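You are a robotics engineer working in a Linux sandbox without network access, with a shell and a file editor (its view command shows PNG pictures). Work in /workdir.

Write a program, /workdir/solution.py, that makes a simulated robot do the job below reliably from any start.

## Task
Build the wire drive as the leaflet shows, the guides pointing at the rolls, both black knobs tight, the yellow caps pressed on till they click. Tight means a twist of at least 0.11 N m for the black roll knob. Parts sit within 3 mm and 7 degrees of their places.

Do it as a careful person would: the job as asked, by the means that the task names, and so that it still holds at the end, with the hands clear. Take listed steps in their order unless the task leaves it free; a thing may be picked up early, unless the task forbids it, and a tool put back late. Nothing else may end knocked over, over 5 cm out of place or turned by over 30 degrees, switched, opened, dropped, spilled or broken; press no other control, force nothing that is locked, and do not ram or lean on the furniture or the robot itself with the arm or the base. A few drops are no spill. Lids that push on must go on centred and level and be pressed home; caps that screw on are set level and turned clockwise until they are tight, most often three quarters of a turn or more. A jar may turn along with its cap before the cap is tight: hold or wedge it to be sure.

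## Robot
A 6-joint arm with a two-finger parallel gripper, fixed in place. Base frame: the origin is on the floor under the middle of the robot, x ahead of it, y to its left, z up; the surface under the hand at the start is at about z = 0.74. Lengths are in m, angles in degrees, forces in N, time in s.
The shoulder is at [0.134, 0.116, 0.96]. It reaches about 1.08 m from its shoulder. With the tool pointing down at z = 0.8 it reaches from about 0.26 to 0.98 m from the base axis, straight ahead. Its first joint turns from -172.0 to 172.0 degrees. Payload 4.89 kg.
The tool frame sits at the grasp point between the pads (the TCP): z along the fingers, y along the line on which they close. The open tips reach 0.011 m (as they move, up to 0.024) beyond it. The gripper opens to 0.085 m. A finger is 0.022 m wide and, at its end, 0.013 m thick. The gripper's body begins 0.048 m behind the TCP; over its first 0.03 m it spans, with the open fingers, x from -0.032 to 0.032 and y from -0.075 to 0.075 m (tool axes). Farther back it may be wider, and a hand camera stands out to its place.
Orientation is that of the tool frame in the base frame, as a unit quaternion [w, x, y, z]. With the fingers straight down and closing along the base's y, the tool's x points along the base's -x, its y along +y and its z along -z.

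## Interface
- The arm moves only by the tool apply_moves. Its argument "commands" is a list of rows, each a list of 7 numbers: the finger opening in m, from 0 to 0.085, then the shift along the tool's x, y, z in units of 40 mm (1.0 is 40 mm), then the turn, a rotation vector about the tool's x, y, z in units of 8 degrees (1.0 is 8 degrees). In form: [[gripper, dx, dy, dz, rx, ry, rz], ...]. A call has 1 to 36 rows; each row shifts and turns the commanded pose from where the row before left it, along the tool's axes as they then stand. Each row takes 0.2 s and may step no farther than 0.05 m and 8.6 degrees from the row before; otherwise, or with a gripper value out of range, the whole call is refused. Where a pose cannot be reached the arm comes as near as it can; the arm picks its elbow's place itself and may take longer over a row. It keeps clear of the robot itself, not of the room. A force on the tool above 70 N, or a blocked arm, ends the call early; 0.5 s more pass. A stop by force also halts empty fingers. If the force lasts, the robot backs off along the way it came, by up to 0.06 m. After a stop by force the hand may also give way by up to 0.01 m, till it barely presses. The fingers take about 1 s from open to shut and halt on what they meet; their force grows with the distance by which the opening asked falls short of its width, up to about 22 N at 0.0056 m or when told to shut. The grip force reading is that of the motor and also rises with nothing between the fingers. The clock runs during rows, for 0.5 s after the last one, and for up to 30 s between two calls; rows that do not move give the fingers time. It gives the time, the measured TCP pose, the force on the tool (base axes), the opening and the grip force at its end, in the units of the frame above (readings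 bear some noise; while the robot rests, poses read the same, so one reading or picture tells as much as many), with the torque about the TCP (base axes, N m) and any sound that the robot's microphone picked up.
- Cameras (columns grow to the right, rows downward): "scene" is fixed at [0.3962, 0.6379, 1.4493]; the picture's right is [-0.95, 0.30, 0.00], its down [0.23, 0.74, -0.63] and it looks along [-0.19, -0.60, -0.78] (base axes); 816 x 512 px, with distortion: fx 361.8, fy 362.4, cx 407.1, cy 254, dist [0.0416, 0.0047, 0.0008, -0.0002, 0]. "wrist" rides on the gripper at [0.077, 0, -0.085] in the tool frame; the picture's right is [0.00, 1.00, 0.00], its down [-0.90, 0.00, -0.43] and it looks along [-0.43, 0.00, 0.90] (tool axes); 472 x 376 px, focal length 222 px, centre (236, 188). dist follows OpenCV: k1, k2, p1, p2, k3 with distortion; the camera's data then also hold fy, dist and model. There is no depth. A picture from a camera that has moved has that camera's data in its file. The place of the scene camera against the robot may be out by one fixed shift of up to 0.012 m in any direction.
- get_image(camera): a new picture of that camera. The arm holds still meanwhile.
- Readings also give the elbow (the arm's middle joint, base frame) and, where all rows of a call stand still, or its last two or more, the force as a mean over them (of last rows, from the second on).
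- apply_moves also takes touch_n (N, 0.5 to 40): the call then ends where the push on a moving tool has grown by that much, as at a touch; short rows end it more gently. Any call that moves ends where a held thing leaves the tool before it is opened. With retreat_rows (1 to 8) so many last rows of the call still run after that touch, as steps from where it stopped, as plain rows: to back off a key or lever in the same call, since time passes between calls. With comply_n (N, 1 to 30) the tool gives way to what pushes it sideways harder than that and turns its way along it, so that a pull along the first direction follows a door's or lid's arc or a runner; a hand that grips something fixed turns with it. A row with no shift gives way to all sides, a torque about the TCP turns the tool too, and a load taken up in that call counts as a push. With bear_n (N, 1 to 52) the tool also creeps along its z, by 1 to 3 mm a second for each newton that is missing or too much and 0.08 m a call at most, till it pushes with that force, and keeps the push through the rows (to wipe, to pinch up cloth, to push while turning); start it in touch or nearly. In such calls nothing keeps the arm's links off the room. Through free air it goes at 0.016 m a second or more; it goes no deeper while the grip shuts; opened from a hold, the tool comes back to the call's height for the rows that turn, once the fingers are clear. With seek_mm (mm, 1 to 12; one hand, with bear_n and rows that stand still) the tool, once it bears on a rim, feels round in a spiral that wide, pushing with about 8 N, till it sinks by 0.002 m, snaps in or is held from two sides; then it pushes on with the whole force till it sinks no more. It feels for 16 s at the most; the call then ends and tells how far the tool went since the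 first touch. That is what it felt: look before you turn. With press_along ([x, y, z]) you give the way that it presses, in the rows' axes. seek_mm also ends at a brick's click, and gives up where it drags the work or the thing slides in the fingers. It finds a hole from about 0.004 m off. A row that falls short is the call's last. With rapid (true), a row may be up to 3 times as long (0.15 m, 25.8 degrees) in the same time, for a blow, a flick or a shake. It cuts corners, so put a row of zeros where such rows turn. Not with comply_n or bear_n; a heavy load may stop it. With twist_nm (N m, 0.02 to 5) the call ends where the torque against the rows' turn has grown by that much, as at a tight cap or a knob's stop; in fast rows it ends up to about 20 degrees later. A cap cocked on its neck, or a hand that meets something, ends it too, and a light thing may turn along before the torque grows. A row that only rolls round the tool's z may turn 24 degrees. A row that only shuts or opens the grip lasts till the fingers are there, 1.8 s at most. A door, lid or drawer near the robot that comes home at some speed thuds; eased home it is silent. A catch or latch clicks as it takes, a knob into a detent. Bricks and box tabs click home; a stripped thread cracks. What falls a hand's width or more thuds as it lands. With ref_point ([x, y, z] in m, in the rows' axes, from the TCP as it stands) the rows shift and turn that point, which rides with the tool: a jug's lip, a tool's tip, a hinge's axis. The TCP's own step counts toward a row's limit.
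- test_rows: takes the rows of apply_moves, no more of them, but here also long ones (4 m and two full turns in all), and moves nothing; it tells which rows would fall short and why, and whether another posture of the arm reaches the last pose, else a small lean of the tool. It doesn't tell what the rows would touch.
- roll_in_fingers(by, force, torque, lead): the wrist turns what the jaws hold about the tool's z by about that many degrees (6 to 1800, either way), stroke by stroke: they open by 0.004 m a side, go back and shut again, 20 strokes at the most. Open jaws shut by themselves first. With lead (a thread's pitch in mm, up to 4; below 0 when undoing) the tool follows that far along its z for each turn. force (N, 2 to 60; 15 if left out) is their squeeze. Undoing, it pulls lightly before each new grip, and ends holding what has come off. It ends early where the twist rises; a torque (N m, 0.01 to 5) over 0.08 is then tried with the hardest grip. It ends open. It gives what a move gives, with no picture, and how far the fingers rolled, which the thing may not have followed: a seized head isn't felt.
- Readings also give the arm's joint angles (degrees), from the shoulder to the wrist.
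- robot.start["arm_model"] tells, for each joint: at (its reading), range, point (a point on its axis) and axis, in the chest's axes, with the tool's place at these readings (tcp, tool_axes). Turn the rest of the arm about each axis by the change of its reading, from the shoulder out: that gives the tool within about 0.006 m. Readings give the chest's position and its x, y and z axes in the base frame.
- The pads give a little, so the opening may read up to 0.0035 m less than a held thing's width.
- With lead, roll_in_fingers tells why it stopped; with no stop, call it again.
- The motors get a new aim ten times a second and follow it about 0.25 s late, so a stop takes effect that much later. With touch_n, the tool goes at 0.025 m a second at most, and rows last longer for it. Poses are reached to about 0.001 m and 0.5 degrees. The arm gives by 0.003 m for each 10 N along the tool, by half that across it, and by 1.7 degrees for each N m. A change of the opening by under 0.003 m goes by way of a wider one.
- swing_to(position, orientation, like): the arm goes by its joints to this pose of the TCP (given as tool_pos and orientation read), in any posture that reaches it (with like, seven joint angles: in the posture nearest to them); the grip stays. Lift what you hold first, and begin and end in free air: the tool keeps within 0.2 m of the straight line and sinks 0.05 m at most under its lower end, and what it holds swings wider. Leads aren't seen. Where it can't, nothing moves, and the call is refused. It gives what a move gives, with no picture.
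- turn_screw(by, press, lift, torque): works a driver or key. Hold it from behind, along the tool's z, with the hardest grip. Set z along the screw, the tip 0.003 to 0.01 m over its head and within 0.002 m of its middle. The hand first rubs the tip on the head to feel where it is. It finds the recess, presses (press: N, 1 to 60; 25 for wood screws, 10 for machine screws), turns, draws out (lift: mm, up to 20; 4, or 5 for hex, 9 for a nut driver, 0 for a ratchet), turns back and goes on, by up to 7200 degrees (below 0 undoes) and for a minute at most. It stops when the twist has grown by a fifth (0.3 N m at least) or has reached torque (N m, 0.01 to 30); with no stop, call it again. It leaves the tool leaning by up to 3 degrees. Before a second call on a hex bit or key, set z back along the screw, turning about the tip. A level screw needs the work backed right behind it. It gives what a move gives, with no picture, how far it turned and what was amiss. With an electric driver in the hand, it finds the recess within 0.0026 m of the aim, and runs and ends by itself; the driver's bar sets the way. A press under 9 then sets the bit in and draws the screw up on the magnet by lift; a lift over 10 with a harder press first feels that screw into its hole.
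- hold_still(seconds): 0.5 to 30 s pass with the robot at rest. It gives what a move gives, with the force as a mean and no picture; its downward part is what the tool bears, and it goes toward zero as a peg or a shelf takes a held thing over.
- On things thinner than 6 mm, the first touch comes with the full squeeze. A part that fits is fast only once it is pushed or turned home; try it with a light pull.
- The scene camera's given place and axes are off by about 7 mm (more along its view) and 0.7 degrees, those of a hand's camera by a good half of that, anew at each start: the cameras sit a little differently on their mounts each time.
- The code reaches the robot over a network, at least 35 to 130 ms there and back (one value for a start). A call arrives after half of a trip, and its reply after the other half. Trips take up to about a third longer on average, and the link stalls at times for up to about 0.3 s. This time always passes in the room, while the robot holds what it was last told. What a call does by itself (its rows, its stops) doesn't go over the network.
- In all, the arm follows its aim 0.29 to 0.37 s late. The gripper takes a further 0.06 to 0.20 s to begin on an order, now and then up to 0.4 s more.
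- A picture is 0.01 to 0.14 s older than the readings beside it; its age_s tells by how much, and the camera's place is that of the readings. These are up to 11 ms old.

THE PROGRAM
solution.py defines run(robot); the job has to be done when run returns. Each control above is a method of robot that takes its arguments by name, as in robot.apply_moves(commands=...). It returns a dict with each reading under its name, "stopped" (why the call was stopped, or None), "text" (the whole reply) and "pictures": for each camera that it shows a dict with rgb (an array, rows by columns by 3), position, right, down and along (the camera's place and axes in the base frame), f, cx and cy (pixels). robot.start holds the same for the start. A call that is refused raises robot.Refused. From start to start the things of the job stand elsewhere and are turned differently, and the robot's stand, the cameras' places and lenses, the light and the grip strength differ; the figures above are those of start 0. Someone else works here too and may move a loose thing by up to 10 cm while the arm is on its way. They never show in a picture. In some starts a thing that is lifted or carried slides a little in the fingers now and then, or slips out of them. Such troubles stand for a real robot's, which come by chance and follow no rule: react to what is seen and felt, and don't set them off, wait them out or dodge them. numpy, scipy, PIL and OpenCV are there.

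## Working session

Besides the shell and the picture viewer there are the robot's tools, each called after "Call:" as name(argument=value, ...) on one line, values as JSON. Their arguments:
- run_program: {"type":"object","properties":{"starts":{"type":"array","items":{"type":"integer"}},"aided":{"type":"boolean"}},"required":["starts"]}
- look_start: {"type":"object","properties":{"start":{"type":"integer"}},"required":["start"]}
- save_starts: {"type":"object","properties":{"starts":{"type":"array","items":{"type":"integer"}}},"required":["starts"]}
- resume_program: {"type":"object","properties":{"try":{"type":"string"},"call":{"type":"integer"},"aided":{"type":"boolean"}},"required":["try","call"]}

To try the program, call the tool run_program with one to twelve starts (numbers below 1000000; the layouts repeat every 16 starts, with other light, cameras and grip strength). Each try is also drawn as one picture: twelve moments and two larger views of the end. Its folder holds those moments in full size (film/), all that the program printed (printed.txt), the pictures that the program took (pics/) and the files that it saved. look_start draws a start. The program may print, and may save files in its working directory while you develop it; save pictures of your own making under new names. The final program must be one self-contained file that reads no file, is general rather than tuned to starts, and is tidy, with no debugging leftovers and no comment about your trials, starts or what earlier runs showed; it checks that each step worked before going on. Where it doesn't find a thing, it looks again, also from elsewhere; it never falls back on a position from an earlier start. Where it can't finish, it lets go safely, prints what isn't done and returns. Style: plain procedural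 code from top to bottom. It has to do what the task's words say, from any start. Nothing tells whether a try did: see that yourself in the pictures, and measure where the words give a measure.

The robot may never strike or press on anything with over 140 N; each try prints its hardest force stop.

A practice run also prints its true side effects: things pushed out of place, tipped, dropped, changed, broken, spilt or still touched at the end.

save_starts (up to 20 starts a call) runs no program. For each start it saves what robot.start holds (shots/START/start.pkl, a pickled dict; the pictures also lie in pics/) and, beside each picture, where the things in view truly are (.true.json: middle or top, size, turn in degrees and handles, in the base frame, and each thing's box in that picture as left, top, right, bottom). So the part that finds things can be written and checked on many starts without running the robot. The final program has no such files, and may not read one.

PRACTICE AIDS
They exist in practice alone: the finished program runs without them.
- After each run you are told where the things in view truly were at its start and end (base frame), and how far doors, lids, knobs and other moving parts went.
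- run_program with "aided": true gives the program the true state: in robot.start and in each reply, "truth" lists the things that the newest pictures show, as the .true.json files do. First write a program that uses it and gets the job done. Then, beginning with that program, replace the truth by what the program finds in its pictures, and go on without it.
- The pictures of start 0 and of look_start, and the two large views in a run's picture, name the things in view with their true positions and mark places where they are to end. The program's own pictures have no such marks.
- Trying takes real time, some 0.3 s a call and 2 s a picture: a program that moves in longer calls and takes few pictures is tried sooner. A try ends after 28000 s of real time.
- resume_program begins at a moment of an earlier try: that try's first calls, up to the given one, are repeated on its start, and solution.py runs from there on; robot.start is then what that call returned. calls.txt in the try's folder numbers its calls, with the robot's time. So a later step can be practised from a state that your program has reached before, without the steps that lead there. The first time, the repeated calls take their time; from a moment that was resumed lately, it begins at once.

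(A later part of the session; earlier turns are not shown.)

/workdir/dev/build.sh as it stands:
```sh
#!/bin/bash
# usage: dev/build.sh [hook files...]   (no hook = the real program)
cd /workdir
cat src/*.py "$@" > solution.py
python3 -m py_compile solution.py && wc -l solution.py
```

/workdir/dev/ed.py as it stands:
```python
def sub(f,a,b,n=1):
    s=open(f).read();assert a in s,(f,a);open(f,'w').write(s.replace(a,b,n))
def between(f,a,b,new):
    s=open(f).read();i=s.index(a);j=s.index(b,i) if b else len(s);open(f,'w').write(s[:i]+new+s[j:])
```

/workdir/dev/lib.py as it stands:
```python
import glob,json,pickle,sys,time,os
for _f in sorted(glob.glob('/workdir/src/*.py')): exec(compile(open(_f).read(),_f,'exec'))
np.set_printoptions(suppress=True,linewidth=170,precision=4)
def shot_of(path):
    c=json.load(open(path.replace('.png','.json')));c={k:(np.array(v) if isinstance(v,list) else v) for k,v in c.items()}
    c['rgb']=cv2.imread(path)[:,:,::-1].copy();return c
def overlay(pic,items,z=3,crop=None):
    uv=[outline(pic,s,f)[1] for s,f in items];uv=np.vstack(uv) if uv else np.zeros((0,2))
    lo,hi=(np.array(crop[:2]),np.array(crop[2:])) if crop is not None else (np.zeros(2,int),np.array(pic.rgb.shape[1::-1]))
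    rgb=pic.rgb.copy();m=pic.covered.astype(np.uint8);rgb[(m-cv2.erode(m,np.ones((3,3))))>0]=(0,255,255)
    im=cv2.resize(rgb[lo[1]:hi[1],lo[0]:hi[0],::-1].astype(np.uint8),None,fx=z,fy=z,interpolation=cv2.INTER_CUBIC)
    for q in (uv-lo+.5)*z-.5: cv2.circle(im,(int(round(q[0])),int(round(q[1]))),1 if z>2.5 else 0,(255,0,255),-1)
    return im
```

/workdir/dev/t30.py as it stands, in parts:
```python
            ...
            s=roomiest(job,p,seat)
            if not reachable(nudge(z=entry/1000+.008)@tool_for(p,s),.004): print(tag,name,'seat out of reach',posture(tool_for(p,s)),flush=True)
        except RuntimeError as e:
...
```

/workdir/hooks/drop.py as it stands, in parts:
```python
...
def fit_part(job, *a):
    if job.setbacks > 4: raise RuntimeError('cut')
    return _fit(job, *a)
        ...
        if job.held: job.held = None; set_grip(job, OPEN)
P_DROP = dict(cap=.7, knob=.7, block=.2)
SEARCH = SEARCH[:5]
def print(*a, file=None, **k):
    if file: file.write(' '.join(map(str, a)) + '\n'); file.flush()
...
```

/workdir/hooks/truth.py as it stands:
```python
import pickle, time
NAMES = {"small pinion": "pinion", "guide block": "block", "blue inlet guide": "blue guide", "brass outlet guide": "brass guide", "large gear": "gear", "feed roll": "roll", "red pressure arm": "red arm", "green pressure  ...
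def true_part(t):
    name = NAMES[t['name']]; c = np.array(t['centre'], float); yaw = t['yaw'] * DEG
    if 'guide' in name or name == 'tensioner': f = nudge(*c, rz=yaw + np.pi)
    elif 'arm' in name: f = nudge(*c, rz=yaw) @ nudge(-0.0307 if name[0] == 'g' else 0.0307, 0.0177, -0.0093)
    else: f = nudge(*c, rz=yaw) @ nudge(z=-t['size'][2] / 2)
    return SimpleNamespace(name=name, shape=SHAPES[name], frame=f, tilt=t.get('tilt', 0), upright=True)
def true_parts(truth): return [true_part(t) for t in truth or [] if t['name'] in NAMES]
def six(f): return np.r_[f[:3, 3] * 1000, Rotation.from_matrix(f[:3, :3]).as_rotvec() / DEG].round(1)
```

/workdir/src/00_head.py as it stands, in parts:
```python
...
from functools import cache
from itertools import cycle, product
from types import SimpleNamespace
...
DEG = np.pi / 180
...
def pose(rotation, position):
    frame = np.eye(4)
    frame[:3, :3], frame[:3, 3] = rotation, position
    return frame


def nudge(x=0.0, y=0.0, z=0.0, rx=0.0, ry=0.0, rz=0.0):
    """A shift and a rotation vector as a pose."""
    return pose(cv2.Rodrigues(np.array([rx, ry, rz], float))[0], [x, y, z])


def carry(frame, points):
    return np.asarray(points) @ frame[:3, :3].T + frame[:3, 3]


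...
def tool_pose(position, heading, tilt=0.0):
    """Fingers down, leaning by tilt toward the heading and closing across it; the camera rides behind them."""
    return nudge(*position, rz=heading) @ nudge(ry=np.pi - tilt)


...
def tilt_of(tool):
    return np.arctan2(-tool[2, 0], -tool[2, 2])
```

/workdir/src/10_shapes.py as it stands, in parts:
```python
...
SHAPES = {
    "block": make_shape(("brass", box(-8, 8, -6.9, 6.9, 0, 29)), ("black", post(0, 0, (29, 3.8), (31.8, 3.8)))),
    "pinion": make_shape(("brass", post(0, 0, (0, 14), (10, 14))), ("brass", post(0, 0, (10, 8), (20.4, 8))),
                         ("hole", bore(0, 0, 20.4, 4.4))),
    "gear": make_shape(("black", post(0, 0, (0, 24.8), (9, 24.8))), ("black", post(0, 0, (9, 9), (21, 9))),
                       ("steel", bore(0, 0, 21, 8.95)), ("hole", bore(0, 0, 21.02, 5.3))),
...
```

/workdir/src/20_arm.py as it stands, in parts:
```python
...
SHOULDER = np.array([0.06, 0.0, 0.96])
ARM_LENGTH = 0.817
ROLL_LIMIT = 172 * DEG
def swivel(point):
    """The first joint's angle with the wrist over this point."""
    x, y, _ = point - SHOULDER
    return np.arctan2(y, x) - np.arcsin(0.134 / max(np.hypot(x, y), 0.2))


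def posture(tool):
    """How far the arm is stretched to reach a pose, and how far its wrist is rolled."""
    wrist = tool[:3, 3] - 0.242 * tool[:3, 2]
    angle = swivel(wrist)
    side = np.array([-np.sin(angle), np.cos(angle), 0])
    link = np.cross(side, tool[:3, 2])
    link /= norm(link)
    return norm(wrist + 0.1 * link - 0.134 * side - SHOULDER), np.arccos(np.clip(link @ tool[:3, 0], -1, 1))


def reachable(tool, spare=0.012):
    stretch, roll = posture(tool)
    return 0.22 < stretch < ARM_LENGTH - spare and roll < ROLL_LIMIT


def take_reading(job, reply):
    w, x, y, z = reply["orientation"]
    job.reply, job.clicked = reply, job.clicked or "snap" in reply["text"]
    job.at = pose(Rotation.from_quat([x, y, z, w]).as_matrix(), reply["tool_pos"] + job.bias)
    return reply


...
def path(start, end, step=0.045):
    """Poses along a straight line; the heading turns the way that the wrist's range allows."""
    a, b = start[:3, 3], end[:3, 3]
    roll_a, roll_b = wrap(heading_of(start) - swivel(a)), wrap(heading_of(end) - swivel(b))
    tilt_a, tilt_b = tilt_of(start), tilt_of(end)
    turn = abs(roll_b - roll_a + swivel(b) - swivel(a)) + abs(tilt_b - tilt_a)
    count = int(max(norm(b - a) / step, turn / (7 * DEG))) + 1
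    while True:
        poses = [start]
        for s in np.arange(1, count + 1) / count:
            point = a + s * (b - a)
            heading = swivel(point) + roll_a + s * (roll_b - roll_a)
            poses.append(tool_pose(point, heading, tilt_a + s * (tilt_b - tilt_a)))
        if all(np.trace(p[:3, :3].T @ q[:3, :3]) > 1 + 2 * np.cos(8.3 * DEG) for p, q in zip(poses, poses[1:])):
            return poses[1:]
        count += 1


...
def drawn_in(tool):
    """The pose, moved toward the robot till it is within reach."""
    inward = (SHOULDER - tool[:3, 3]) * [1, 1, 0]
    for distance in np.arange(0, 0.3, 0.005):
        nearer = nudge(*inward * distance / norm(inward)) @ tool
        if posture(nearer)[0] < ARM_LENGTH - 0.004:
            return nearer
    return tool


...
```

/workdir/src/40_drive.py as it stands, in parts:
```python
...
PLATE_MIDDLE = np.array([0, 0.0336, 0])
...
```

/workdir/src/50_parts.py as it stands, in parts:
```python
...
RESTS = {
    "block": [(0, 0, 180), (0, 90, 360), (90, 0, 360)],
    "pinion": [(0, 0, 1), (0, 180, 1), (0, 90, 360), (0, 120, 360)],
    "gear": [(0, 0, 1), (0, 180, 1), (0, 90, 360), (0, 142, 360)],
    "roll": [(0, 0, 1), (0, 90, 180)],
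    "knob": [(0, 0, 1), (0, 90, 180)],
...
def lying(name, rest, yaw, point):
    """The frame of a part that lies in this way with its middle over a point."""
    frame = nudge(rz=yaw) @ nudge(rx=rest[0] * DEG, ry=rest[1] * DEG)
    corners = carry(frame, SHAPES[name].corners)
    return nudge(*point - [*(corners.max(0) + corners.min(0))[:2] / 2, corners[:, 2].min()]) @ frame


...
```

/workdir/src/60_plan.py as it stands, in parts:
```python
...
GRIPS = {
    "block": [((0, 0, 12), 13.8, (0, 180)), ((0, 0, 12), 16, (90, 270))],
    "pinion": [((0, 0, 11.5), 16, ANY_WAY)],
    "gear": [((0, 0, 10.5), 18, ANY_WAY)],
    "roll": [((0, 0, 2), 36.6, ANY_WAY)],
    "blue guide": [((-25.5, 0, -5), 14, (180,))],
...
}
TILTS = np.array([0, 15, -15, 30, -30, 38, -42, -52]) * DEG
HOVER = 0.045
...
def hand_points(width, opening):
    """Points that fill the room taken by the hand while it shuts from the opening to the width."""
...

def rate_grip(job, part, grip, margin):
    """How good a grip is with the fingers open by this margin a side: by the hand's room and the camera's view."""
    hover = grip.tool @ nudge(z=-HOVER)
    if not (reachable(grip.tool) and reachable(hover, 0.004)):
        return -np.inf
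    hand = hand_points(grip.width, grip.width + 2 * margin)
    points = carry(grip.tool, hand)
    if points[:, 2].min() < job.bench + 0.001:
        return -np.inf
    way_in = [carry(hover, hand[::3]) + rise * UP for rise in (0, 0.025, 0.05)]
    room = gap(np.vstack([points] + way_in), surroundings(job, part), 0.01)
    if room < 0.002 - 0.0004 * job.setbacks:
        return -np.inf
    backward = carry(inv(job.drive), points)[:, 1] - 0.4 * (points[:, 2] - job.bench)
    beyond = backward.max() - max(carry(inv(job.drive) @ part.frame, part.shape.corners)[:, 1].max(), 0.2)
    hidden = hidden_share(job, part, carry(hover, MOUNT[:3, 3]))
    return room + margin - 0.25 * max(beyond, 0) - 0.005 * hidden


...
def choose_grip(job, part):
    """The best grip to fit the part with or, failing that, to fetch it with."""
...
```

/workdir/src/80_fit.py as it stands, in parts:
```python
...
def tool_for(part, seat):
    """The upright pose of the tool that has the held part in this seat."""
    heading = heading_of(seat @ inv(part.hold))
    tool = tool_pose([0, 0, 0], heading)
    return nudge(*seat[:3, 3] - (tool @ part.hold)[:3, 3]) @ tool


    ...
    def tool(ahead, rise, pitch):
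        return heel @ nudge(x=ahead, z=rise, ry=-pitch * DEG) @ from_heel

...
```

```bash
cd /workdir && export OMP_NUM_THREADS=1 && cat > dev/t31.py <<'E'
exec(open('/workdir/dev/data.py').read())
rng=np.random.default_rng(0)
D=nudge(z=.812,rz=-45*DEG)@nudge(-.32,.68)
names=[n for n in GRIPS][int(sys.argv[1])::2]
for name in names:
    out=[]
    for yaw in ([0] if RESTS[name][0][2]==1 else [0,50,90,140,200,290]):
        best=None
        for r in (1.10,1.085,1.07,1.055,1.04,1.02):
            a=np.arctan2(*(carry(D,[-.45,.1,0])-SHOULDER)[1::-1]);pt=np.array([.06+r*np.cos(a),r*np.sin(a),.74])
            p=SimpleNamespace(name=name,shape=SHAPES[name],frame=lying(name,(0,0),a+yaw*DEG,pt),upright=True)
            job=SimpleNamespace(drive=D,bench=.74,loose=[p],fitted=[],failed=[],misses=[],lost=set(),setbacks=0,aim=tool_pose([.5,0,1],0))
            try: g=choose_grip(job,p);best=f'{r}/t{tilt_of(g.tool)/DEG:.0f}';break
            except RuntimeError: pass
        out.append(best)
    print(name,out,flush=True)
E
timeout 550 python3 dev/t31.py 0 > /tmp/m1.txt 2>&1 & timeout 550 python3 dev/t31.py 1 > /tmp/m2.txt 2>&1; wait; cat /tmp/m1.txt /tmp/m2.txt
```

```text
block ['1.07/t-42', '1.07/t-52', '1.07/t-52', '1.07/t-52', '1.07/t-52', '1.07/t-52']
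gear ['1.07/t-52']
blue guide ['1.07/t38', '1.04/t-52', '1.055/t-52', '1.055/t-42', '1.07/t-52', '1.055/t-52']
knob ['1.07/t-52']
green arm ['1.085/t-52', '1.085/t-52', '1.085/t-52', '1.055/t-52', '1.1/t-52', '1.085/t-52']
cap ['1.07/t-52']
pinion ['1.07/t-52']
roll ['1.07/t-52']
brass guide ['1.07/t38', '1.04/t-52', '1.055/t-52', '1.055/t-42', '1.07/t-52', '1.055/t-52']
red arm ['1.085/t38', '1.04/t-52', '1.07/t-52', '1.1/t-52', '1.085/t-52', '1.085/t-52']
tensioner ['1.07/t38', '1.055/t-52', '1.07/t-52', '1.055/t-42', '1.07/t-52', '1.07/t-52']
```

```bash
cd /workdir && export OMP_NUM_THREADS=1 && python3 - <<'E'
exec(open('dev/ed.py').read())
sub('src/60_plan.py','TILTS = np.array([0, 15, -15, 30, -30, 38, -42, -52]) * DEG','TILTS = np.array([0, 15, -15, 30, -30, 38, -42, -52, -58]) * DEG')
sub('src/60_plan.py','if not (reachable(grip.tool) and reachable(hover, 0.004)):','if not (reachable(grip.tool, max(0.012 - 0.003 * job.setbacks, 0.002)) and reachable(hover, 0.004)):')
sub('dev/t31.py','setbacks=0','setbacks=4')
sub('dev/t31.py','(1.10,1.085','(1.13,1.115,1.10,1.085')
E
timeout 570 python3 dev/t31.py 0 > /tmp/m1.txt 2>&1 & timeout 570 python3 dev/t31.py 1 > /tmp/m2.txt 2>&1; wait; cat /tmp/m1.txt /tmp/m2.txt
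```

```text
block ['1.085/t-52', '1.085/t-58', '1.085/t-58', '1.085/t-52', '1.085/t-58', '1.085/t-58']
gear ['1.085/t-58']
blue guide ['1.085/t38', '1.04/t-52', '1.07/t-52', '1.07/t-52', '1.085/t-52', '1.07/t-58']
pinion ['1.085/t-58']
roll ['1.085/t-52']
brass guide ['1.085/t38', '1.04/t-52', '1.07/t-52', '1.07/t-52', '1.085/t-52', '1.07/t-58']
red arm ['1.1/t38', '1.055/t-52', '1.085/t-52', '1.115/t-58', '1.1/t-58', '1.1/t-58']
```

```bash
cd /workdir && export OMP_NUM_THREADS=1 && python3 - <<'E'
exec(open('dev/ed.py').read())
sub('src/60_plan.py','-52, -58]','-52]')
between('src/20_arm.py','def posture','def take_reading','''def wrist_joints(tool):
    """The middles of the wrist's two housings and of the forearm's end, with the tool in this pose."""
    wrist = tool[:3, 3] - 0.242 * tool[:3, 2]
    angle = swivel(wrist)
    side = np.array([-np.sin(angle), np.cos(angle), 0])
    link = np.cross(side, tool[:3, 2])
    link *= 0.1 / norm(link)
    return wrist, wrist + link, wrist + link - 0.134 * side


def reachable(tool, spare=0.012):
    """Whether the arm is long enough, with some to spare, and the wrist can roll that far."""
    outer, inner, forearm = wrist_joints(tool)
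    rolls = (inner - outer) @ tool[:3, 0] > 0.1 * np.cos(ROLL_LIMIT)
    return rolls and 0.22 < norm(forearm - SHOULDER) < ARM_LENGTH - spare


''')
sub('src/20_arm.py','if posture(nearer)[0] < ARM_LENGTH - 0.004:','if norm(wrist_joints(nearer)[2] - SHOULDER) < ARM_LENGTH - 0.004:')
between('src/60_plan.py','def rate_grip','    hand = hand_points(grip.width','''def arm_is_clear(job, tool):
    """Whether the wrist and the forearm stay above the drive and the loose parts."""
    points = np.vstack([np.linspace(a, b, 12) for a, b in pairwise([*wrist_joints(tool), SHOULDER])])
    distance = norm((points - carry(job.drive, PLATE_MIDDLE))[:, :2], axis=1)
    return (points[:, 2] - job.bench > np.clip(0.2 - 0.4 * distance, 0.075, 0.168)).all()


def rate_grip(job, part, grip, margin):
    """How good a grip is with the fingers open by this margin a side: by the hand's room and the camera's view."""
    hover, spare = grip.tool @ nudge(z=-HOVER), max(0.012 - 0.003 * job.setbacks, 0.002)
    if not (reachable(grip.tool, spare) and reachable(hover, 0.004) and arm_is_clear(job, grip.tool)):
        return -np.inf
''')
sub('src/00_head.py','import cycle, product','import cycle, pairwise, product')
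sub('src/20_arm.py','for p, q in zip(poses, poses[1:])','for p, q in pairwise(poses)')
sub('dev/t30.py',",posture(tool_for(p,s))","")
E
python3 --version; python3 dev/t30.py 1 520 > /tmp/m1.txt 2>&1 & python3 dev/t30.py 2 520 > /tmp/m2.txt 2>&1; wait; cat /tmp/m1.txt /tmp/m2.txt | tail -70
```

```text
Python 3.13.15
k14 yaw-45 u0.32 v-0.68 gear [-331.  194.] r1.08 FAIL the gear lies where it can't be gripped
k11 yaw-45 u0.32 v-0.68 red arm [-452.   71.] r1.08 FAIL the red arm lies where it can't be gripped
layouts 25 fetches 74
k15 yaw-45 u0.27 v-0.73 blue guide [-275.  197.] r1.06 needs setbacks 2
layouts 30 fetches 80
```

```bash
cd /workdir && grep -c "DROPPED" runs/020_*/log.txt | tr '\n' ' '; echo; grep -h "GAVE UP" runs/020_*/log.txt | cut -c1-120; grep "can't be gripped" runs/02[012]_*/log.txt | cut -c1-140 | awk -F: '{print $1}' | uniq -c; echo; grep -h "STRAY.*True" runs/02[012]_*/log.txt | cut -c1-110; echo; grep -c "left the tool" runs/02[12]_*/printed.txt | tr '\n' ' '
```

```text
runs/020_start91/log.txt:3 runs/020_start92/log.txt:4 runs/020_start93/log.txt:6 runs/020_start94/log.txt:5 runs/020_start95/log.txt:5 runs/020_start96/log.txt:7 runs/020_start97/log.txt:3 runs/020_start98/log.txt:5 
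 133.8 #50 GAVE UP block the block could not be fitted
 553.2 #228 GAVE UP gear the gear could not be fitted
2463.1 #892 GAVE UP red arm the red arm could not be fitted
2136.6 #757 GAVE UP red arm the red arm could not be fitted
1879.9 #685 GAVE UP cap the cap could not be fitted
 535.3 #200 GAVE UP pinion the pinion could not be fitted
2320.6 #860 GAVE UP red arm the red arm could not be fitted
1914.2 #717 GAVE UP red arm the red arm could not be fitted
      4 runs/020_start93/log.txt
      2 runs/020_start94/log.txt

 201.4 #87   STRAY pinion True False [-16.  -9.  14.] s0.47 sc0.96 lean91 true-est(tool) [ 0.8  1.  -0.4] dyaw
 758.6 #333   STRAY brass guide True False [84. 19. 16.] s0.53 sc0.87 lean1 true-est(tool) [1.  0.9 0. ] dyaw 
 617.1 #273   STRAY blue guide True False [-64.  28.  16.] s0.44 sc0.98 lean29 true-est(tool) [-0.1  1.   1. ]
 731.3 #327   STRAY knob True False [-91. -11.  10.] s0.41 sc0.96 lean6 true-est(tool) [1.1 1.2 0.9] dyaw 0 ti
1547.3 #580   STRAY tensioner True False [-70.  95.  18.] s0.48 sc0.66 lean3 true-est(tool) [1.  1.1 0.1] dyaw
1618.7 #613   STRAY tensioner True False [70. 95. 19.] s0.44 sc0.66 lean1 true-est(tool) [ 0.8 -0.1  0.5] dyaw
1719.4 #649   STRAY cap True False [68.  3.  7.] s0.33 sc0.91 lean72 true-est(tool) [ 0.5  0.4 -0.1] dyaw 0 ti
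1772.9 #661   STRAY cap True False [68.  3.  7.] s0.31 sc0.89 lean87 true-est(tool) [ 0.7  0.5 -0.2] dyaw 0 ti
1826.4 #673   STRAY cap True False [69.  4. 10.] s0.31 sc0.89 lean49 true-est(tool) [ 3.  -0.1  2.3] dyaw 0 ti
1879.9 #685   STRAY cap True False [68.  4.  8.] s0.32 sc0.89 lean114 true-est(tool) [ 1.3 -0.3  0.8] dyaw 0 t
 151.7 #62   STRAY block True False [55. 23.  8.] s0.43 sc0.56 lean88 true-est(tool) [ 0.1 -0.2 -0.2] dyaw 41 
 214.7 #83   STRAY block True False [56. 23.  8.] s0.46 sc0.59 lean88 true-est(tool) [-0.7 -0.2 -0. ] dyaw -53
 954.2 #406   STRAY knob True False [-23.  32.  13.] s0.34 sc0.83 lean89 true-est(tool) [-0.3 -0.4 -0. ] dyaw 
1007.7 #418   STRAY knob True False [-23.  33.  13.] s0.34 sc0.85 lean86 true-est(tool) [-0.4 -0.9 -0.3] dyaw 
1061.1 #430   STRAY knob True False [-23.  33.  13.] s0.36 sc0.83 lean88 true-est(tool) [-0.4 -0.7 -0.3] dyaw 
1486.6 #540   STRAY green arm True False [-32.  19.  36.] s0.38 sc0.73 lean17 true-est(tool) [ 0.4 -1.6  0.1] 
 476.7 #178   STRAY gear True False [-45.  65.  21.] s0.57 sc0.75 lean0 true-est(tool) [-0.2 -1.3  0. ] dyaw 0
 999.3 #427   STRAY knob True False [-51.  33.  12.] s0.26 sc0.90 lean13 true-est(tool) [ 0.5 -0.5 -1.5] dyaw 
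1018.7 #401   STRAY knob True False [-82. -20.   9.] s0.42 sc0.95 lean177 true-est(tool) [-0.1 -2.1  0.2] dyaw
1641.1 #593   STRAY tensioner True False [-69.  95.  18.] s0.41 sc0.48 lean2 true-est(tool) [ 1.8 -1.4 -0.6] d
1997.5 #728   STRAY tensioner True False [70. 96. 18.] s0.33 sc0.67 lean2 true-est(tool) [ 1.2 -2.4 -0.7] dyaw
2254.5 #835   STRAY cap True False [19.  0. 29.] s0.27 sc0.75 lean72 true-est(tool) [ 0.6 -0.   0.3] dyaw 0 ti
2041.5 #787   STRAY tensioner True False [-69.  95.  18.] s0.57 sc0.62 lean3 true-est(tool) [0.8 0.3 0.3] dyaw
 936.1 #341   STRAY green arm True False [46. 46. 19.] s0.60 sc0.81 lean0 true-est(tool) [ 0.4 -0.6 -0.7] dyaw

runs/021_start100/printed.txt:0 runs/021_start101/printed.txt:0 runs/021_start102/printed.txt:3 runs/021_start103/printed.txt:0 runs/021_start104/printed.txt:0 runs/021_start105/printed.txt:0 runs/021_start106/printed.txt:1 runs/021_start107/printed.txt:0 runs/021_start108/printed.txt:0 runs/021_start109/printed.txt:1 runs/021_start110/printed.txt:0 runs/021_start99/printed.txt:0 runs/022_start111/printed.txt:0 runs/022_start112/printed.txt:2 runs/022_start113/printed.txt:0 runs/022_start114/printed.txt:0 runs/022_start116/printed.txt:0 runs/022_start118/printed.txt:0 runs/022_start119/printed.txt:4 runs/022_start120/printed.txt:0 runs/022_start121/printed.txt:0 runs/022_start122/printed.txt:0 runs/022_start125/printed.txt:0 runs/022_start126/printed.txt:1 
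```

```bash
cd /workdir && python3 - <<'E'
exec(open('dev/ed.py').read())
sub('hooks/drop.py',"job.setbacks > 4","job.setbacks > 7")
sub('hooks/drop.py',"SEARCH = SEARCH[:5]\n","SEARCH = SEARCH[:11]\n")
sub('hooks/drop.py',"P_DROP = dict(cap=.7, knob=.7, block=.2)","P_DROP = dict(cap=.7, knob=.6, block=.3, **{'red arm': .6, 'green arm': .6})")
sub('hooks/drop.py',"> 2300","> 2800")
E
dev/build.sh hooks/truth.py hooks/log.py hooks/drop.py
```

```text
1812 solution.py
```

Call:
run_program(starts=[130,131,132,133,134,135,136,137,138,139,140,141], aided=true)

```text
start 130: the program ran to its end; ended at 2410 s after 866 calls; force stops 0; side effects: none; picture: runs/029_start130/film.png
truly, at the start (base frame, m): small pinion middle [0.209, 0.68, 0.75], turned 94.0 degrees; guide block middle [0.258, 0.767, 0.756], turned -15.0 degrees; blue inlet guide middle [0.237, 0.818, 0.747], turned -146.0 degrees; brass outlet guide middle [0.589, 0.607, 0.747], turned 134.0 degrees; large gear middle [0.354, 0.898, 0.751], turned 101.0 degrees; feed roll middle [0.02, 0.747, 0.746], turned -32.0 degrees; red pressure arm middle [0.51, 0.694, 0.749], turned 152.0 degrees; orange tensioner middle [0.582, 0.546, 0.747], turned 134.0 degrees; large gear middle [0.643, 0.293, 0.751], turned 93.0 degrees; feed roll middle [0.549, 0.209, 0.746], turned -27.0 degrees; green pressure arm middle [0.44, 0.386, 0.749], turned -54.0 degrees; orange tensioner middle [0.744, 0.451, 0.747], turned 95.0 degrees; black roll knob middle [0.142, 0.773, 0.749], turned -156.0 degrees; yellow pivot cap middle [0.1, 0.825, 0.747], turned 37.0 degrees; black roll knob middle [0.524, 0.346, 0.749], turned -114.0 degrees; yellow pivot cap middle [0.645, 0.484, 0.747], turned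 -147.0 degrees
truly, at the end (base frame, m): small pinion middle [0.31, 0.551, 0.822], turned 56.0 degrees; guide block middle [0.338, 0.579, 0.828], turned -44.0 degrees; blue inlet guide middle [0.279, 0.638, 0.828], turned 133.0 degrees; brass outlet guide middle [0.398, 0.52, 0.828], turned -45.0 degrees; large gear middle [0.302, 0.588, 0.823], turned -18.0 degrees; feed roll middle [0.348, 0.542, 0.828], turned 168.0 degrees; red pressure arm middle [0.325, 0.63, 0.832], turned -42.0 degrees; orange tensioner middle [0.342, 0.682, 0.83], turned 45.0 degrees; large gear middle [0.348, 0.543, 0.823], turned -28.0 degrees; feed roll middle [0.302, 0.588, 0.828], turned -50.0 degrees; green pressure arm middle [0.391, 0.565, 0.832], turned -46.0 degrees; orange tensioner middle [0.441, 0.583, 0.83], turned 46.0 degrees; black roll knob middle [0.142, 0.773, 0.749], turned -156.0 degrees; yellow pivot cap middle [0.382, 0.6, 0.846], turned 12.0 degrees; black roll knob middle [0.303, 0.588, 0.844], turned -120.0 degrees; yellow pivot cap middle [0.359, 0.622, 0.846], turned 67.0 degrees

start 131: the program ran to its end; ended at 2093 s after 785 calls; force stops 0; side effects: none; picture: runs/029_start131/film.png
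truly, at the start (base frame, m): small pinion middle [0.03, 0.911, 0.75], turned -66.0 degrees; guide block middle [0.275, 0.712, 0.756], turned -1.0 degrees; blue inlet guide middle [0.253, 0.85, 0.747], turned 169.0 degrees; brass outlet guide middle [0.661, 0.595, 0.747], turned 138.0 degrees; large gear middle [0.125, 0.964, 0.751], turned -60.0 degrees; feed roll middle [0.119, 0.844, 0.746], turned 42.0 degrees; red pressure arm middle [0.318, 0.783, 0.749], turned 161.0 degrees; orange tensioner middle [0.78, 0.386, 0.747], turned 17.0 degrees; large gear middle [0.772, 0.29, 0.751], turned 143.0 degrees; feed roll middle [0.619, 0.207, 0.746], turned -88.0 degrees; green pressure arm middle [0.561, 0.685, 0.749], turned 80.0 degrees; orange tensioner middle [0.704, 0.262, 0.747], turned 101.0 degrees; black roll knob middle [0.117, 0.773, 0.749], turned -49.0 degrees; yellow pivot cap middle [0.186, 0.845, 0.747], turned -155.0 degrees; black roll knob middle [0.543, 0.301, 0.749], turned 151.0 degrees; yellow pivot cap middle [0.536, 0.489, 0.747], turned 141.0 degrees
truly, at the end (base frame, m): small pinion middle [0.381, 0.551, 0.822], turned -32.0 degrees; guide block middle [0.409, 0.579, 0.828], turned 135.0 degrees; blue inlet guide middle [0.349, 0.638, 0.828], turned 135.0 degrees; brass outlet guide middle [0.468, 0.519, 0.828], turned -45.0 degrees; large gear middle [0.419, 0.543, 0.823], turned 50.0 degrees; feed roll middle [0.374, 0.589, 0.828], turned -41.0 degrees; red pressure arm middle [0.395, 0.631, 0.832], turned -44.0 degrees; orange tensioner middle [0.512, 0.583, 0.83], turned 45.0 degrees; large gear middle [0.373, 0.589, 0.823], turned -101.0 degrees; feed roll middle [0.418, 0.544, 0.828], turned 113.0 degrees; green pressure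 arm middle [0.461, 0.564, 0.832], turned -47.0 degrees; orange tensioner middle [0.413, 0.682, 0.83], turned 45.0 degrees; yellow pivot cap middle [0.43, 0.622, 0.846], turned -179.0 degrees; black roll knob middle [0.373, 0.588, 0.844], turned 35.0 degrees; yellow pivot cap middle [0.397, 0.568, 0.825], turned 153.0 degrees; leaflet middle [0.653, 0.88, 0.873], turned -36.0 degrees

start 132: the program ran to its end; ended at 2959 s after 960 calls; force stops 0; side effects: drive arm on the floor; picture: runs/029_start132/film.png
truly, at the start (base frame, m): small pinion middle [0.447, -0.255, 0.75], turned 49.0 degrees; guide block middle [0.763, -0.232, 0.756], turned 59.0 degrees; blue inlet guide middle [0.654, -0.151, 0.747], turned -29.0 degrees; brass outlet guide middle [0.633, -0.457, 0.747], turned 90.0 degrees; large gear middle [0.657, 0.059, 0.751], turned 153.0 degrees; feed roll middle [0.47, 0.119, 0.746], turned -44.0 degrees; red pressure arm middle [0.545, -0.118, 0.749], turned -49.0 degrees; orange tensioner middle [0.752, -0.465, 0.747], turned 85.0 degrees; large gear middle [0.466, -0.492, 0.751], turned 152.0 degrees; feed roll middle [0.442, -0.725, 0.746], turned 16.0 degrees; green pressure arm middle [0.804, -0.741, 0.749], turned 3.0 degrees; orange tensioner middle [0.76, -0.657, 0.747], turned -20.0 degrees; black roll knob middle [0.49, 0.003, 0.749], turned -71.0 degrees; yellow pivot cap middle [0.586, -0.009, 0.747], turned -173.0 degrees; black roll knob middle [0.632, -0.684, 0.749], turned 44.0 degrees; yellow pivot cap middle [0.495, -0.663, 0.747], turned 75.0 degrees
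truly, at the end (base frame, m): small pinion middle [0.509, -0.33, 0.822], turned 42.0 degrees; guide block middle [0.549, -0.33, 0.828], turned 90.0 degrees; blue inlet guide middle [0.549, -0.246, 0.828], turned 90.0 degrees; brass outlet guide middle [0.548, -0.414, 0.828], turned -90.0 degrees; large gear middle [0.53, -0.362, 0.823], turned -42.0 degrees; feed roll middle [0.53, -0.362, 0.828], turned -127.0 degrees; orange tensioner middle [0.752, -0.465, 0.747], turned 85.0 degrees; large gear middle [0.53, -0.298, 0.823], turned -119.0 degrees; feed roll middle [0.53, -0.298, 0.828], turned -116.0 degrees; green pressure arm middle [0.575, -0.377, 0.832], turned -91.0 degrees; orange tensioner middle [0.76, -0.657, 0.747], turned -20.0 degrees; black roll knob middle [0.53, -0.298, 0.844], turned 154.0 degrees; yellow pivot cap middle [0.586, -0.009, 0.747], turned -173.0 degrees; black roll knob middle [0.632, -0.684, 0.749], turned 44.0 degrees; yellow pivot cap middle [0.495, -0.663, 0.747], turned 75.0 degrees; leaflet middle [0.939, -0.402, 0.873], turned -99.0 degrees

start 133: the program ran to its end; ended at 1621 s after 629 calls; force stops 0; side effects: none; picture: runs/029_start133/film.png
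truly, at the start (base frame, m): small pinion middle [0.125, 0.887, 0.75], turned 60.0 degrees; guide block middle [-0.005, 0.676, 0.756], turned 85.0 degrees; blue inlet guide middle [0.399, 0.727, 0.747], turned 145.0 degrees; brass outlet guide middle [0.574, 0.453, 0.747], turned -163.0 degrees; large gear middle [-0.065, 0.775, 0.751], turned 99.0 degrees; feed roll middle [0.17, 0.676, 0.746], turned 109.0 degrees; red pressure arm middle [0.281, 0.779, 0.749], turned -44.0 degrees; orange tensioner middle [0.508, 0.473, 0.747], turned -147.0 degrees; large gear middle [0.355, 0.343, 0.751], turned -83.0 degrees; feed roll middle [0.591, 0.247, 0.746], turned 156.0 degrees; green pressure arm middle [0.617, 0.117, 0.749], turned -178.0 degrees; orange tensioner middle [0.598, 0.349, 0.747], turned -78.0 degrees; black roll knob middle [0.103, 0.624, 0.749], turned 124.0 degrees; yellow pivot cap middle [0.198, 0.611, 0.747], turned 55.0 degrees; black roll knob middle [0.501, 0.23, 0.749], turned 175.0 degrees; yellow pivot cap middle [0.724, 0.183, 0.747], turned -112.0 degrees
truly, at the end (base frame, m): small pinion middle [0.31, 0.48, 0.822], turned -59.0 degrees; guide block middle [0.339, 0.508, 0.828], turned 135.0 degrees; blue inlet guide middle [0.279, 0.568, 0.828], turned 136.0 degrees; brass outlet guide middle [0.397, 0.448, 0.828], turned -45.0 degrees; large gear middle [0.348, 0.472, 0.823], turned -27.0 degrees; feed roll middle [0.347, 0.472, 0.828], turned 85.0 degrees; red pressure arm middle [0.325, 0.56, 0.832], turned -43.0 degrees; orange tensioner middle [0.441, 0.513, 0.83], turned 45.0 degrees; large gear middle [0.303, 0.517, 0.823], turned 3.0 degrees; feed roll middle [0.303, 0.517, 0.828], turned -90.0 degrees; green pressure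 arm middle [0.39, 0.494, 0.832], turned -46.0 degrees; orange tensioner middle [0.343, 0.611, 0.83], turned 45.0 degrees; black roll knob middle [0.103, 0.624, 0.749], turned 124.0 degrees; yellow pivot cap middle [0.301, 0.573, 0.82], turned -20.0 degrees; black roll knob middle [0.303, 0.518, 0.844], turned -173.0 degrees; yellow pivot cap middle [0.382, 0.529, 0.846], turned 173.0 degrees

start 134: the program ran to its end; ended at 1652 s after 716 calls; force stops 0; side effects: none; picture: runs/029_start134/film.png
truly, at the start (base frame, m): small pinion middle [0.217, 0.8, 0.75], turned -169.0 degrees; guide block middle [0.408, 0.753, 0.756], turned 132.0 degrees; blue inlet guide middle [0.357, 0.793, 0.747], turned 114.0 degrees; brass outlet guide middle [0.722, 0.509, 0.747], turned -159.0 degrees; large gear middle [0.337, 0.882, 0.751], turned -176.0 degrees; feed roll middle [0.19, 0.667, 0.746], turned -34.0 degrees; red pressure arm middle [0.511, 0.697, 0.749], turned 61.0 degrees; orange tensioner middle [0.741, 0.357, 0.747], turned 8.0 degrees; large gear middle [0.682, 0.446, 0.751], turned 40.0 degrees; feed roll middle [0.578, 0.281, 0.746], turned -16.0 degrees; green pressure arm middle [0.474, 0.401, 0.749], turned 81.0 degrees; orange tensioner middle [0.663, 0.227, 0.747], turned -152.0 degrees; black roll knob middle [0.178, 0.852, 0.749], turned 119.0 degrees; yellow pivot cap middle [0.256, 0.881, 0.747], turned -127.0 degrees; black roll knob middle [0.599, 0.437, 0.749], turned 26.0 degrees; yellow pivot cap middle [0.76, 0.284, 0.747], turned -54.0 degrees
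truly, at the end (base frame, m): small pinion middle [0.381, 0.551, 0.822], turned 167.0 degrees; guide block middle [0.409, 0.579, 0.828], turned 135.0 degrees; blue inlet guide middle [0.35, 0.639, 0.828], turned 135.0 degrees; brass outlet guide middle [0.468, 0.519, 0.828], turned -46.0 degrees; large gear middle [0.419, 0.543, 0.823], turned -144.0 degrees; feed roll middle [0.373, 0.589, 0.828], turned -111.0 degrees; red pressure arm middle [0.396, 0.631, 0.832], turned -44.0 degrees; orange tensioner middle [0.512, 0.583, 0.83], turned 45.0 degrees; large gear middle [0.374, 0.589, 0.823], turned 79.0 degrees; feed roll middle [0.419, 0.543, 0.828], turned 93.0 degrees; green pressure arm middle [0.461, 0.565, 0.832], turned -46.0 degrees; orange tensioner middle [0.414, 0.682, 0.83], turned 45.0 degrees; black roll knob middle [0.373, 0.588, 0.844], turned -42.0 degrees; yellow pivot cap middle [0.452, 0.6, 0.846], turned 48.0 degrees; yellow pivot cap middle [0.43, 0.622, 0.846], turned -20.0 degrees; leaflet middle [0.698, 0.819, 0.873], turned -56.0 degrees

start 135: the program ran to its end; ended at 1747 s after 698 calls; force stops 0; side effects: none; picture: runs/029_start135/film.png
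truly, at the start (base frame, m): small pinion middle [0.221, 0.673, 0.75], turned 168.0 degrees; guide block middle [0.299, 0.777, 0.756], turned 37.0 degrees; blue inlet guide middle [0.516, 0.81, 0.747], turned -85.0 degrees; brass outlet guide middle [0.651, 0.527, 0.747], turned 112.0 degrees; large gear middle [0.286, 0.56, 0.751], turned 46.0 degrees; feed roll middle [0.232, 0.803, 0.746], turned 33.0 degrees; red pressure arm middle [0.414, 0.715, 0.749], turned 108.0 degrees; orange tensioner middle [0.533, 0.657, 0.747], turned 44.0 degrees; large gear middle [0.525, 0.403, 0.751], turned -152.0 degrees; feed roll middle [0.622, 0.232, 0.746], turned 177.0 degrees; green pressure arm middle [0.875, 0.307, 0.749], turned -171.0 degrees; orange tensioner middle [0.575, 0.465, 0.747], turned -66.0 degrees; black roll knob middle [0.109, 0.769, 0.749], turned -66.0 degrees; yellow pivot cap middle [0.35, 0.76, 0.747], turned -158.0 degrees; black roll knob middle [0.635, 0.383, 0.749], turned -146.0 degrees; yellow pivot cap middle [0.717, 0.504, 0.747], turned -123.0 degrees
truly, at the end (base frame, m): small pinion middle [0.416, 0.515, 0.822], turned 46.0 degrees; guide block middle [0.444, 0.544, 0.828], turned -45.0 degrees; blue inlet guide middle [0.385, 0.603, 0.828], turned 135.0 degrees; brass outlet guide middle [0.504, 0.484, 0.828], turned -45.0 degrees; large gear middle [0.409, 0.553, 0.823], turned 125.0 degrees; feed roll middle [0.408, 0.554, 0.828], turned 79.0 degrees; red pressure arm middle [0.43, 0.595, 0.832], turned -43.0 degrees; orange tensioner middle [0.547, 0.548, 0.83], turned 45.0 degrees; large gear middle [0.454, 0.507, 0.823], turned 1.0 degrees; feed roll middle [0.454, 0.507, 0.828], turned 130.0 degrees; green pressure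 arm middle [0.497, 0.529, 0.832], turned -46.0 degrees; orange tensioner middle [0.448, 0.647, 0.83], turned 45.0 degrees; black roll knob middle [0.409, 0.553, 0.844], turned 127.0 degrees; yellow pivot cap middle [0.488, 0.564, 0.846], turned -50.0 degrees; black roll knob middle [0.62, 0.382, 0.749], turned -163.0 degrees; yellow pivot cap middle [0.465, 0.587, 0.846], turned -129.0 degrees

start 136: the program ran to its end; ended at 2213 s after 857 calls; force stops 0; side effects: none; picture: runs/029_start136/film.png
truly, at the start (base frame, m): small pinion middle [0.802, -0.516, 0.75], turned -67.0 degrees; guide block middle [0.831, -0.287, 0.756], turned 38.0 degrees; blue inlet guide middle [0.774, -0.419, 0.747], turned 23.0 degrees; brass outlet guide middle [0.596, -0.833, 0.747], turned -119.0 degrees; large gear middle [0.965, -0.366, 0.751], turned -16.0 degrees; feed roll middle [0.882, -0.075, 0.746], turned -37.0 degrees; red pressure arm middle [0.639, -0.298, 0.749], turned -121.0 degrees; orange tensioner middle [0.544, -0.579, 0.747], turned 48.0 degrees; large gear middle [0.54, -0.709, 0.751], turned 64.0 degrees; feed roll middle [0.374, -0.603, 0.746], turned 131.0 degrees; green pressure arm middle [0.457, -0.53, 0.749], turned -11.0 degrees; orange tensioner middle [0.461, -0.777, 0.747], turned -18.0 degrees; black roll knob middle [0.729, -0.186, 0.749], turned 101.0 degrees; yellow pivot cap middle [0.891, -0.242, 0.747], turned -143.0 degrees; black roll knob middle [0.318, -0.707, 0.749], turned -64.0 degrees; yellow pivot cap middle [0.22, -0.704, 0.747], turned -85.0 degrees
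truly, at the end (base frame, m): small pinion middle [0.586, -0.416, 0.822], turned -99.0 degrees; guide block middle [0.615, -0.444, 0.828], turned -135.0 degrees; blue inlet guide middle [0.673, -0.385, 0.828], turned 45.0 degrees; brass outlet guide middle [0.554, -0.503, 0.828], turned -135.0 degrees; large gear middle [0.578, -0.454, 0.823], turned -116.0 degrees; feed roll middle [0.624, -0.408, 0.828], turned 87.0 degrees; red pressure arm middle [0.667, -0.431, 0.832], turned -134.0 degrees; orange tensioner middle [0.717, -0.448, 0.83], turned -45.0 degrees; large gear middle [0.624, -0.408, 0.823], turned 168.0 degrees; feed roll middle [0.578, -0.454, 0.828], turned -53.0 degrees; green pressure arm middle [0.601, -0.497, 0.832], turned -136.0 degrees; orange tensioner middle [0.618, -0.548, 0.83], turned -45.0 degrees; black roll knob middle [0.743, -0.291, 0.752], turned 154.0 degrees; yellow pivot cap middle [0.601, -0.432, 0.823], turned -120.0 degrees; black roll knob middle [0.624, -0.409, 0.844], turned 179.0 degrees; yellow pivot cap middle [0.658, -0.465, 0.846], turned -41.0 degrees

start 137: the program ran to its end; ended at 1867 s after 742 calls; force stops 0; side effects: drive knob on the floor; picture: runs/029_start137/film.png
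truly, at the start (base frame, m): small pinion middle [0.618, -0.063, 0.75], turned -148.0 degrees; guide block middle [0.836, 0.188, 0.756], turned -135.0 degrees; blue inlet guide middle [0.851, -0.072, 0.747], turned 42.0 degrees; brass outlet guide middle [0.641, -0.346, 0.747], turned 93.0 degrees; large gear middle [0.806, -0.27, 0.751], turned -46.0 degrees; feed roll middle [0.743, -0.009, 0.746], turned -125.0 degrees; red pressure arm middle [0.777, -0.131, 0.749], turned 2.0 degrees; orange tensioner middle [0.378, -0.476, 0.747], turned 0.0 degrees; large gear middle [0.396, -0.329, 0.751], turned -136.0 degrees; feed roll middle [0.28, -0.388, 0.746], turned -124.0 degrees; green pressure arm middle [0.511, -0.363, 0.749], turned 107.0 degrees; orange tensioner middle [0.415, -0.22, 0.747], turned -51.0 degrees; black roll knob middle [0.71, 0.072, 0.749], turned 171.0 degrees; yellow pivot cap middle [0.972, 0.055, 0.747], turned -30.0 degrees; black roll knob middle [0.278, -0.49, 0.749], turned -178.0 degrees; yellow pivot cap middle [0.502, -0.484, 0.747], turned -21.0 degrees
truly, at the end (base frame, m): small pinion middle [0.551, -0.169, 0.822], turned 6.0 degrees; guide block middle [0.579, -0.196, 0.828], turned 45.0 degrees; blue inlet guide middle [0.638, -0.137, 0.828], turned 45.0 degrees; brass outlet guide middle [0.52, -0.257, 0.828], turned -135.0 degrees; large gear middle [0.543, -0.206, 0.823], turned -82.0 degrees; feed roll middle [0.589, -0.161, 0.828], turned -90.0 degrees; red pressure arm middle [0.632, -0.183, 0.832], turned -135.0 degrees; orange tensioner middle [0.583, -0.3, 0.83], turned -45.0 degrees; large gear middle [0.589, -0.162, 0.823], turned -143.0 degrees; feed roll middle [0.542, -0.206, 0.828], turned -8.0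 degrees; green pressure arm middle [0.565, -0.249, 0.832], turned -136.0 degrees; orange tensioner middle [0.682, -0.201, 0.83], turned -45.0 degrees; black roll knob middle [0.588, -0.161, 0.844], turned -7.0 degrees; yellow pivot cap middle [0.6, -0.24, 0.846], turned -105.0 degrees; yellow pivot cap middle [0.622, -0.218, 0.846], turned -110.0 degrees; leaflet middle [0.854, -0.464, 0.873], turned -128.0 degrees

start 138: the program ran to its end; ended at 1616 s after 654 calls; force stops 0; side effects: none; picture: runs/029_start138/film.png
truly, at the start (base frame, m): small pinion middle [0.203, 0.509, 0.75], turned -14.0 degrees; guide block middle [0.351, 0.804, 0.756], turned 94.0 degrees; blue inlet guide middle [0.232, 0.658, 0.747], turned -111.0 degrees; brass outlet guide middle [0.633, 0.346, 0.747], turned 149.0 degrees; large gear middle [0.165, 0.575, 0.751], turned 152.0 degrees; feed roll middle [0.096, 0.641, 0.746], turned 130.0 degrees; red pressure arm middle [0.526, 0.559, 0.749], turned -20.0 degrees; orange tensioner middle [0.35, 0.312, 0.747], turned -19.0 degrees; large gear middle [0.444, 0.32, 0.751], turned 15.0 degrees; feed roll middle [0.58, 0.264, 0.746], turned 158.0 degrees; green pressure arm middle [0.555, 0.454, 0.749], turned -128.0 degrees; orange tensioner middle [0.709, 0.392, 0.747], turned 52.0 degrees; black roll knob middle [0.062, 0.776, 0.749], turned 144.0 degrees; yellow pivot cap middle [0.197, 0.882, 0.747], turned -37.0 degrees; black roll knob middle [0.524, 0.18, 0.749], turned 99.0 degrees; yellow pivot cap middle [0.636, 0.091, 0.747], turned -152.0 degrees
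truly, at the end (base frame, m): small pinion middle [0.345, 0.444, 0.822], turned -9.0 degrees; guide block middle [0.374, 0.473, 0.828], turned 135.0 degrees; blue inlet guide middle [0.314, 0.532, 0.828], turned 135.0 degrees; brass outlet guide middle [0.432, 0.413, 0.828], turned -45.0 degrees; large gear middle [0.384, 0.437, 0.823], turned -45.0 degrees; feed roll middle [0.337, 0.483, 0.828], turned 174.0 degrees; red pressure arm middle [0.36, 0.525, 0.832], turned -43.0 degrees; orange tensioner middle [0.378, 0.576, 0.83], turned 46.0 degrees; large gear middle [0.338, 0.482, 0.823], turned -5.0 degrees; feed roll middle [0.384, 0.437, 0.828], turned 124.0 degrees; green pressure arm middle [0.426, 0.459, 0.832], turned -46.0 degrees; orange tensioner middle [0.477, 0.477, 0.83], turned 45.0 degrees; black roll knob middle [0.062, 0.776, 0.749], turned 144.0 degrees; yellow pivot cap middle [0.417, 0.494, 0.846], turned -59.0 degrees; black roll knob middle [0.338, 0.482, 0.844], turned 101.0 degrees; yellow pivot cap middle [0.394, 0.516, 0.846], turned -106.0 degrees

start 139: the program ran to its end; ended at 2318 s after 852 calls; force stops 0; side effects: drive knob on the floor; picture: runs/029_start139/film.png
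truly, at the start (base frame, m): small pinion middle [0.351, 0.686, 0.75], turned -118.0 degrees; guide block middle [0.307, 0.494, 0.756], turned 106.0 degrees; blue inlet guide middle [0.477, 0.591, 0.747], turned -141.0 degrees; brass outlet guide middle [0.645, 0.351, 0.747], turned 170.0 degrees; large gear middle [0.287, 0.419, 0.751], turned -114.0 degrees; feed roll middle [0.204, 0.585, 0.746], turned 125.0 degrees; red pressure arm middle [0.165, 0.753, 0.749], turned 36.0 degrees; orange tensioner middle [0.575, 0.506, 0.747], turned -158.0 degrees; large gear middle [0.818, 0.372, 0.751], turned -179.0 degrees; feed roll middle [0.621, 0.182, 0.746], turned -140.0 degrees; green pressure arm middle [0.551, 0.286, 0.749], turned -114.0 degrees; orange tensioner middle [0.811, 0.177, 0.747], turned -106.0 degrees; black roll knob middle [0.43, 0.607, 0.749], turned -74.0 degrees; yellow pivot cap middle [0.27, 0.551, 0.747], turned 122.0 degrees; black roll knob middle [0.599, 0.105, 0.749], turned -121.0 degrees; yellow pivot cap middle [0.739, 0.299, 0.747], turned -71.0 degrees
truly, at the end (base frame, m): small pinion middle [0.416, 0.374, 0.822], turned 150.0 degrees; guide block middle [0.444, 0.402, 0.828], turned 135.0 degrees; blue inlet guide middle [0.385, 0.462, 0.828], turned 135.0 degrees; brass outlet guide middle [0.504, 0.343, 0.828], turned -45.0 degrees; large gear middle [0.454, 0.366, 0.823], turned 116.0 degrees; feed roll middle [0.454, 0.365, 0.828], turned 160.0 degrees; red pressure arm middle [0.431, 0.454, 0.832], turned -44.0 degrees; orange tensioner middle [0.548, 0.406, 0.83], turned 45.0 degrees; large gear middle [0.408, 0.412, 0.823], turned -9.0 degrees; feed roll middle [0.408, 0.412, 0.828], turned 68.0 degrees; green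 pressure arm middle [0.496, 0.388, 0.832], turned -47.0 degrees; orange tensioner middle [0.449, 0.505, 0.83], turned 45.0 degrees; black roll knob middle [0.409, 0.412, 0.844], turned 154.0 degrees; yellow pivot cap middle [0.465, 0.445, 0.846], turned 169.0 degrees; yellow pivot cap middle [0.488, 0.423, 0.846], turned -116.0 degrees; leaflet middle [0.633, 0.718, 0.873], turned -48.0 degrees

start 140: the program ran to its end; ended at 1846 s after 766 calls; force stops 0; side effects: none; picture: runs/029_start140/film.png
truly, at the start (base frame, m): small pinion middle [0.744, 0.347, 0.75], turned 16.0 degrees; guide block middle [0.669, 0.387, 0.756], turned -114.0 degrees; blue inlet guide middle [0.834, 0.353, 0.747], turned 72.0 degrees; brass outlet guide middle [0.895, -0.116, 0.747], turned -165.0 degrees; large gear middle [0.841, 0.47, 0.751], turned 25.0 degrees; feed roll middle [0.72, 0.515, 0.746], turned 39.0 degrees; red pressure arm middle [0.93, 0.12, 0.749], turned 35.0 degrees; orange tensioner middle [0.907, -0.024, 0.747], turned 106.0 degrees; large gear middle [0.701, -0.057, 0.751], turned 111.0 degrees; feed roll middle [0.674, -0.189, 0.746], turned -36.0 degrees; green pressure arm middle [0.799, -0.133, 0.749], turned -104.0 degrees; orange tensioner middle [0.848, 0.028, 0.747], turned -95.0 degrees; black roll knob middle [0.794, 0.62, 0.749], turned -160.0 degrees; yellow pivot cap middle [0.704, 0.591, 0.747], turned 78.0 degrees; black roll knob middle [0.795, -0.288, 0.749], turned 146.0 degrees; yellow pivot cap middle [0.897, -0.195, 0.747], turned 39.0 degrees
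truly, at the end (base frame, m): small pinion middle [0.709, 0.17, 0.822], turned -43.0 degrees; guide block middle [0.749, 0.17, 0.828], turned -90.0 degrees; blue inlet guide middle [0.749, 0.254, 0.828], turned 90.0 degrees; brass outlet guide middle [0.748, 0.086, 0.828], turned -90.0 degrees; large gear middle [0.73, 0.138, 0.823], turned 137.0 degrees; feed roll middle [0.73, 0.202, 0.828], turned -37.0 degrees; red pressure arm middle [0.775, 0.216, 0.832], turned -88.0 degrees; orange tensioner middle [0.824, 0.099, 0.83], turned 0.0 degrees; large gear middle [0.73, 0.202, 0.823], turned -149.0 degrees; feed roll middle [0.73, 0.138, 0.828], turned 35.0 degrees; green pressure arm middle [0.775, 0.123, 0.832], turned -91.0 degrees; orange tensioner middle [0.824, 0.24, 0.83], turned 0.0 degrees; black roll knob middle [0.73, 0.202, 0.844], turned 26.0 degrees; yellow pivot cap middle [0.794, 0.186, 0.846], turned 109.0 degrees; black roll knob middle [0.728, -0.21, 0.752], turned 16.0 degrees; yellow pivot cap middle [0.794, 0.154, 0.846], turned -23.0 degrees

start 141: the program ran to its end; ended at 1109 s after 435 calls; force stops 0; side effects: none; picture: runs/029_start141/film.png
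truly, at the start (base frame, m): small pinion middle [0.184, 0.495, 0.75], turned 167.0 degrees; guide block middle [0.174, 0.654, 0.756], turned 139.0 degrees; blue inlet guide middle [0.281, 0.741, 0.747], turned 121.0 degrees; brass outlet guide middle [0.526, 0.463, 0.747], turned 77.0 degrees; large gear middle [0.25, 0.84, 0.751], turned -39.0 degrees; feed roll middle [-0.059, 0.673, 0.746], turned 83.0 degrees; red pressure arm middle [0.086, 0.62, 0.749], turned -77.0 degrees; orange tensioner middle [0.584, 0.2, 0.747], turned 42.0 degrees; large gear middle [0.515, 0.368, 0.751], turned -52.0 degrees; feed roll middle [0.467, 0.148, 0.746], turned -41.0 degrees; green pressure arm middle [0.436, 0.267, 0.749], turned -103.0 degrees; orange tensioner middle [0.644, 0.258, 0.747], turned -88.0 degrees; black roll knob middle [0.038, 0.786, 0.749], turned -9.0 degrees; yellow pivot cap middle [0.221, 0.678, 0.747], turned 110.0 degrees; black roll knob middle [0.555, 0.258, 0.749], turned -16.0 degrees; yellow pivot cap middle [0.6, 0.403, 0.747], turned 39.0 degrees
truly, at the end (base frame, m): small pinion middle [0.31, 0.409, 0.822], turned -147.0 degrees; guide block middle [0.338, 0.438, 0.828], turned 135.0 degrees; blue inlet guide middle [0.279, 0.497, 0.828], turned 135.0 degrees; brass outlet guide middle [0.397, 0.378, 0.828], turned -45.0 degrees; large gear middle [0.348, 0.401, 0.823], turned -140.0 degrees; feed roll middle [0.347, 0.401, 0.828], turned -34.0 degrees; red pressure arm middle [0.324, 0.489, 0.832], turned -43.0 degrees; orange tensioner middle [0.343, 0.54, 0.83], turned 45.0 degrees; large gear middle [0.303, 0.447, 0.823], turned 45.0 degrees; feed roll middle [0.303, 0.447, 0.828], turned 74.0 degrees; green pressure arm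 middle [0.391, 0.423, 0.832], turned -46.0 degrees; orange tensioner middle [0.442, 0.441, 0.83], turned 45.0 degrees; black roll knob middle [0.303, 0.447, 0.844], turned -65.0 degrees; yellow pivot cap middle [0.359, 0.481, 0.846], turned 84.0 degrees; black roll knob middle [0.555, 0.258, 0.749], turned -16.0 degrees; yellow pivot cap middle [0.382, 0.458, 0.846], turned 4.0 degrees
```

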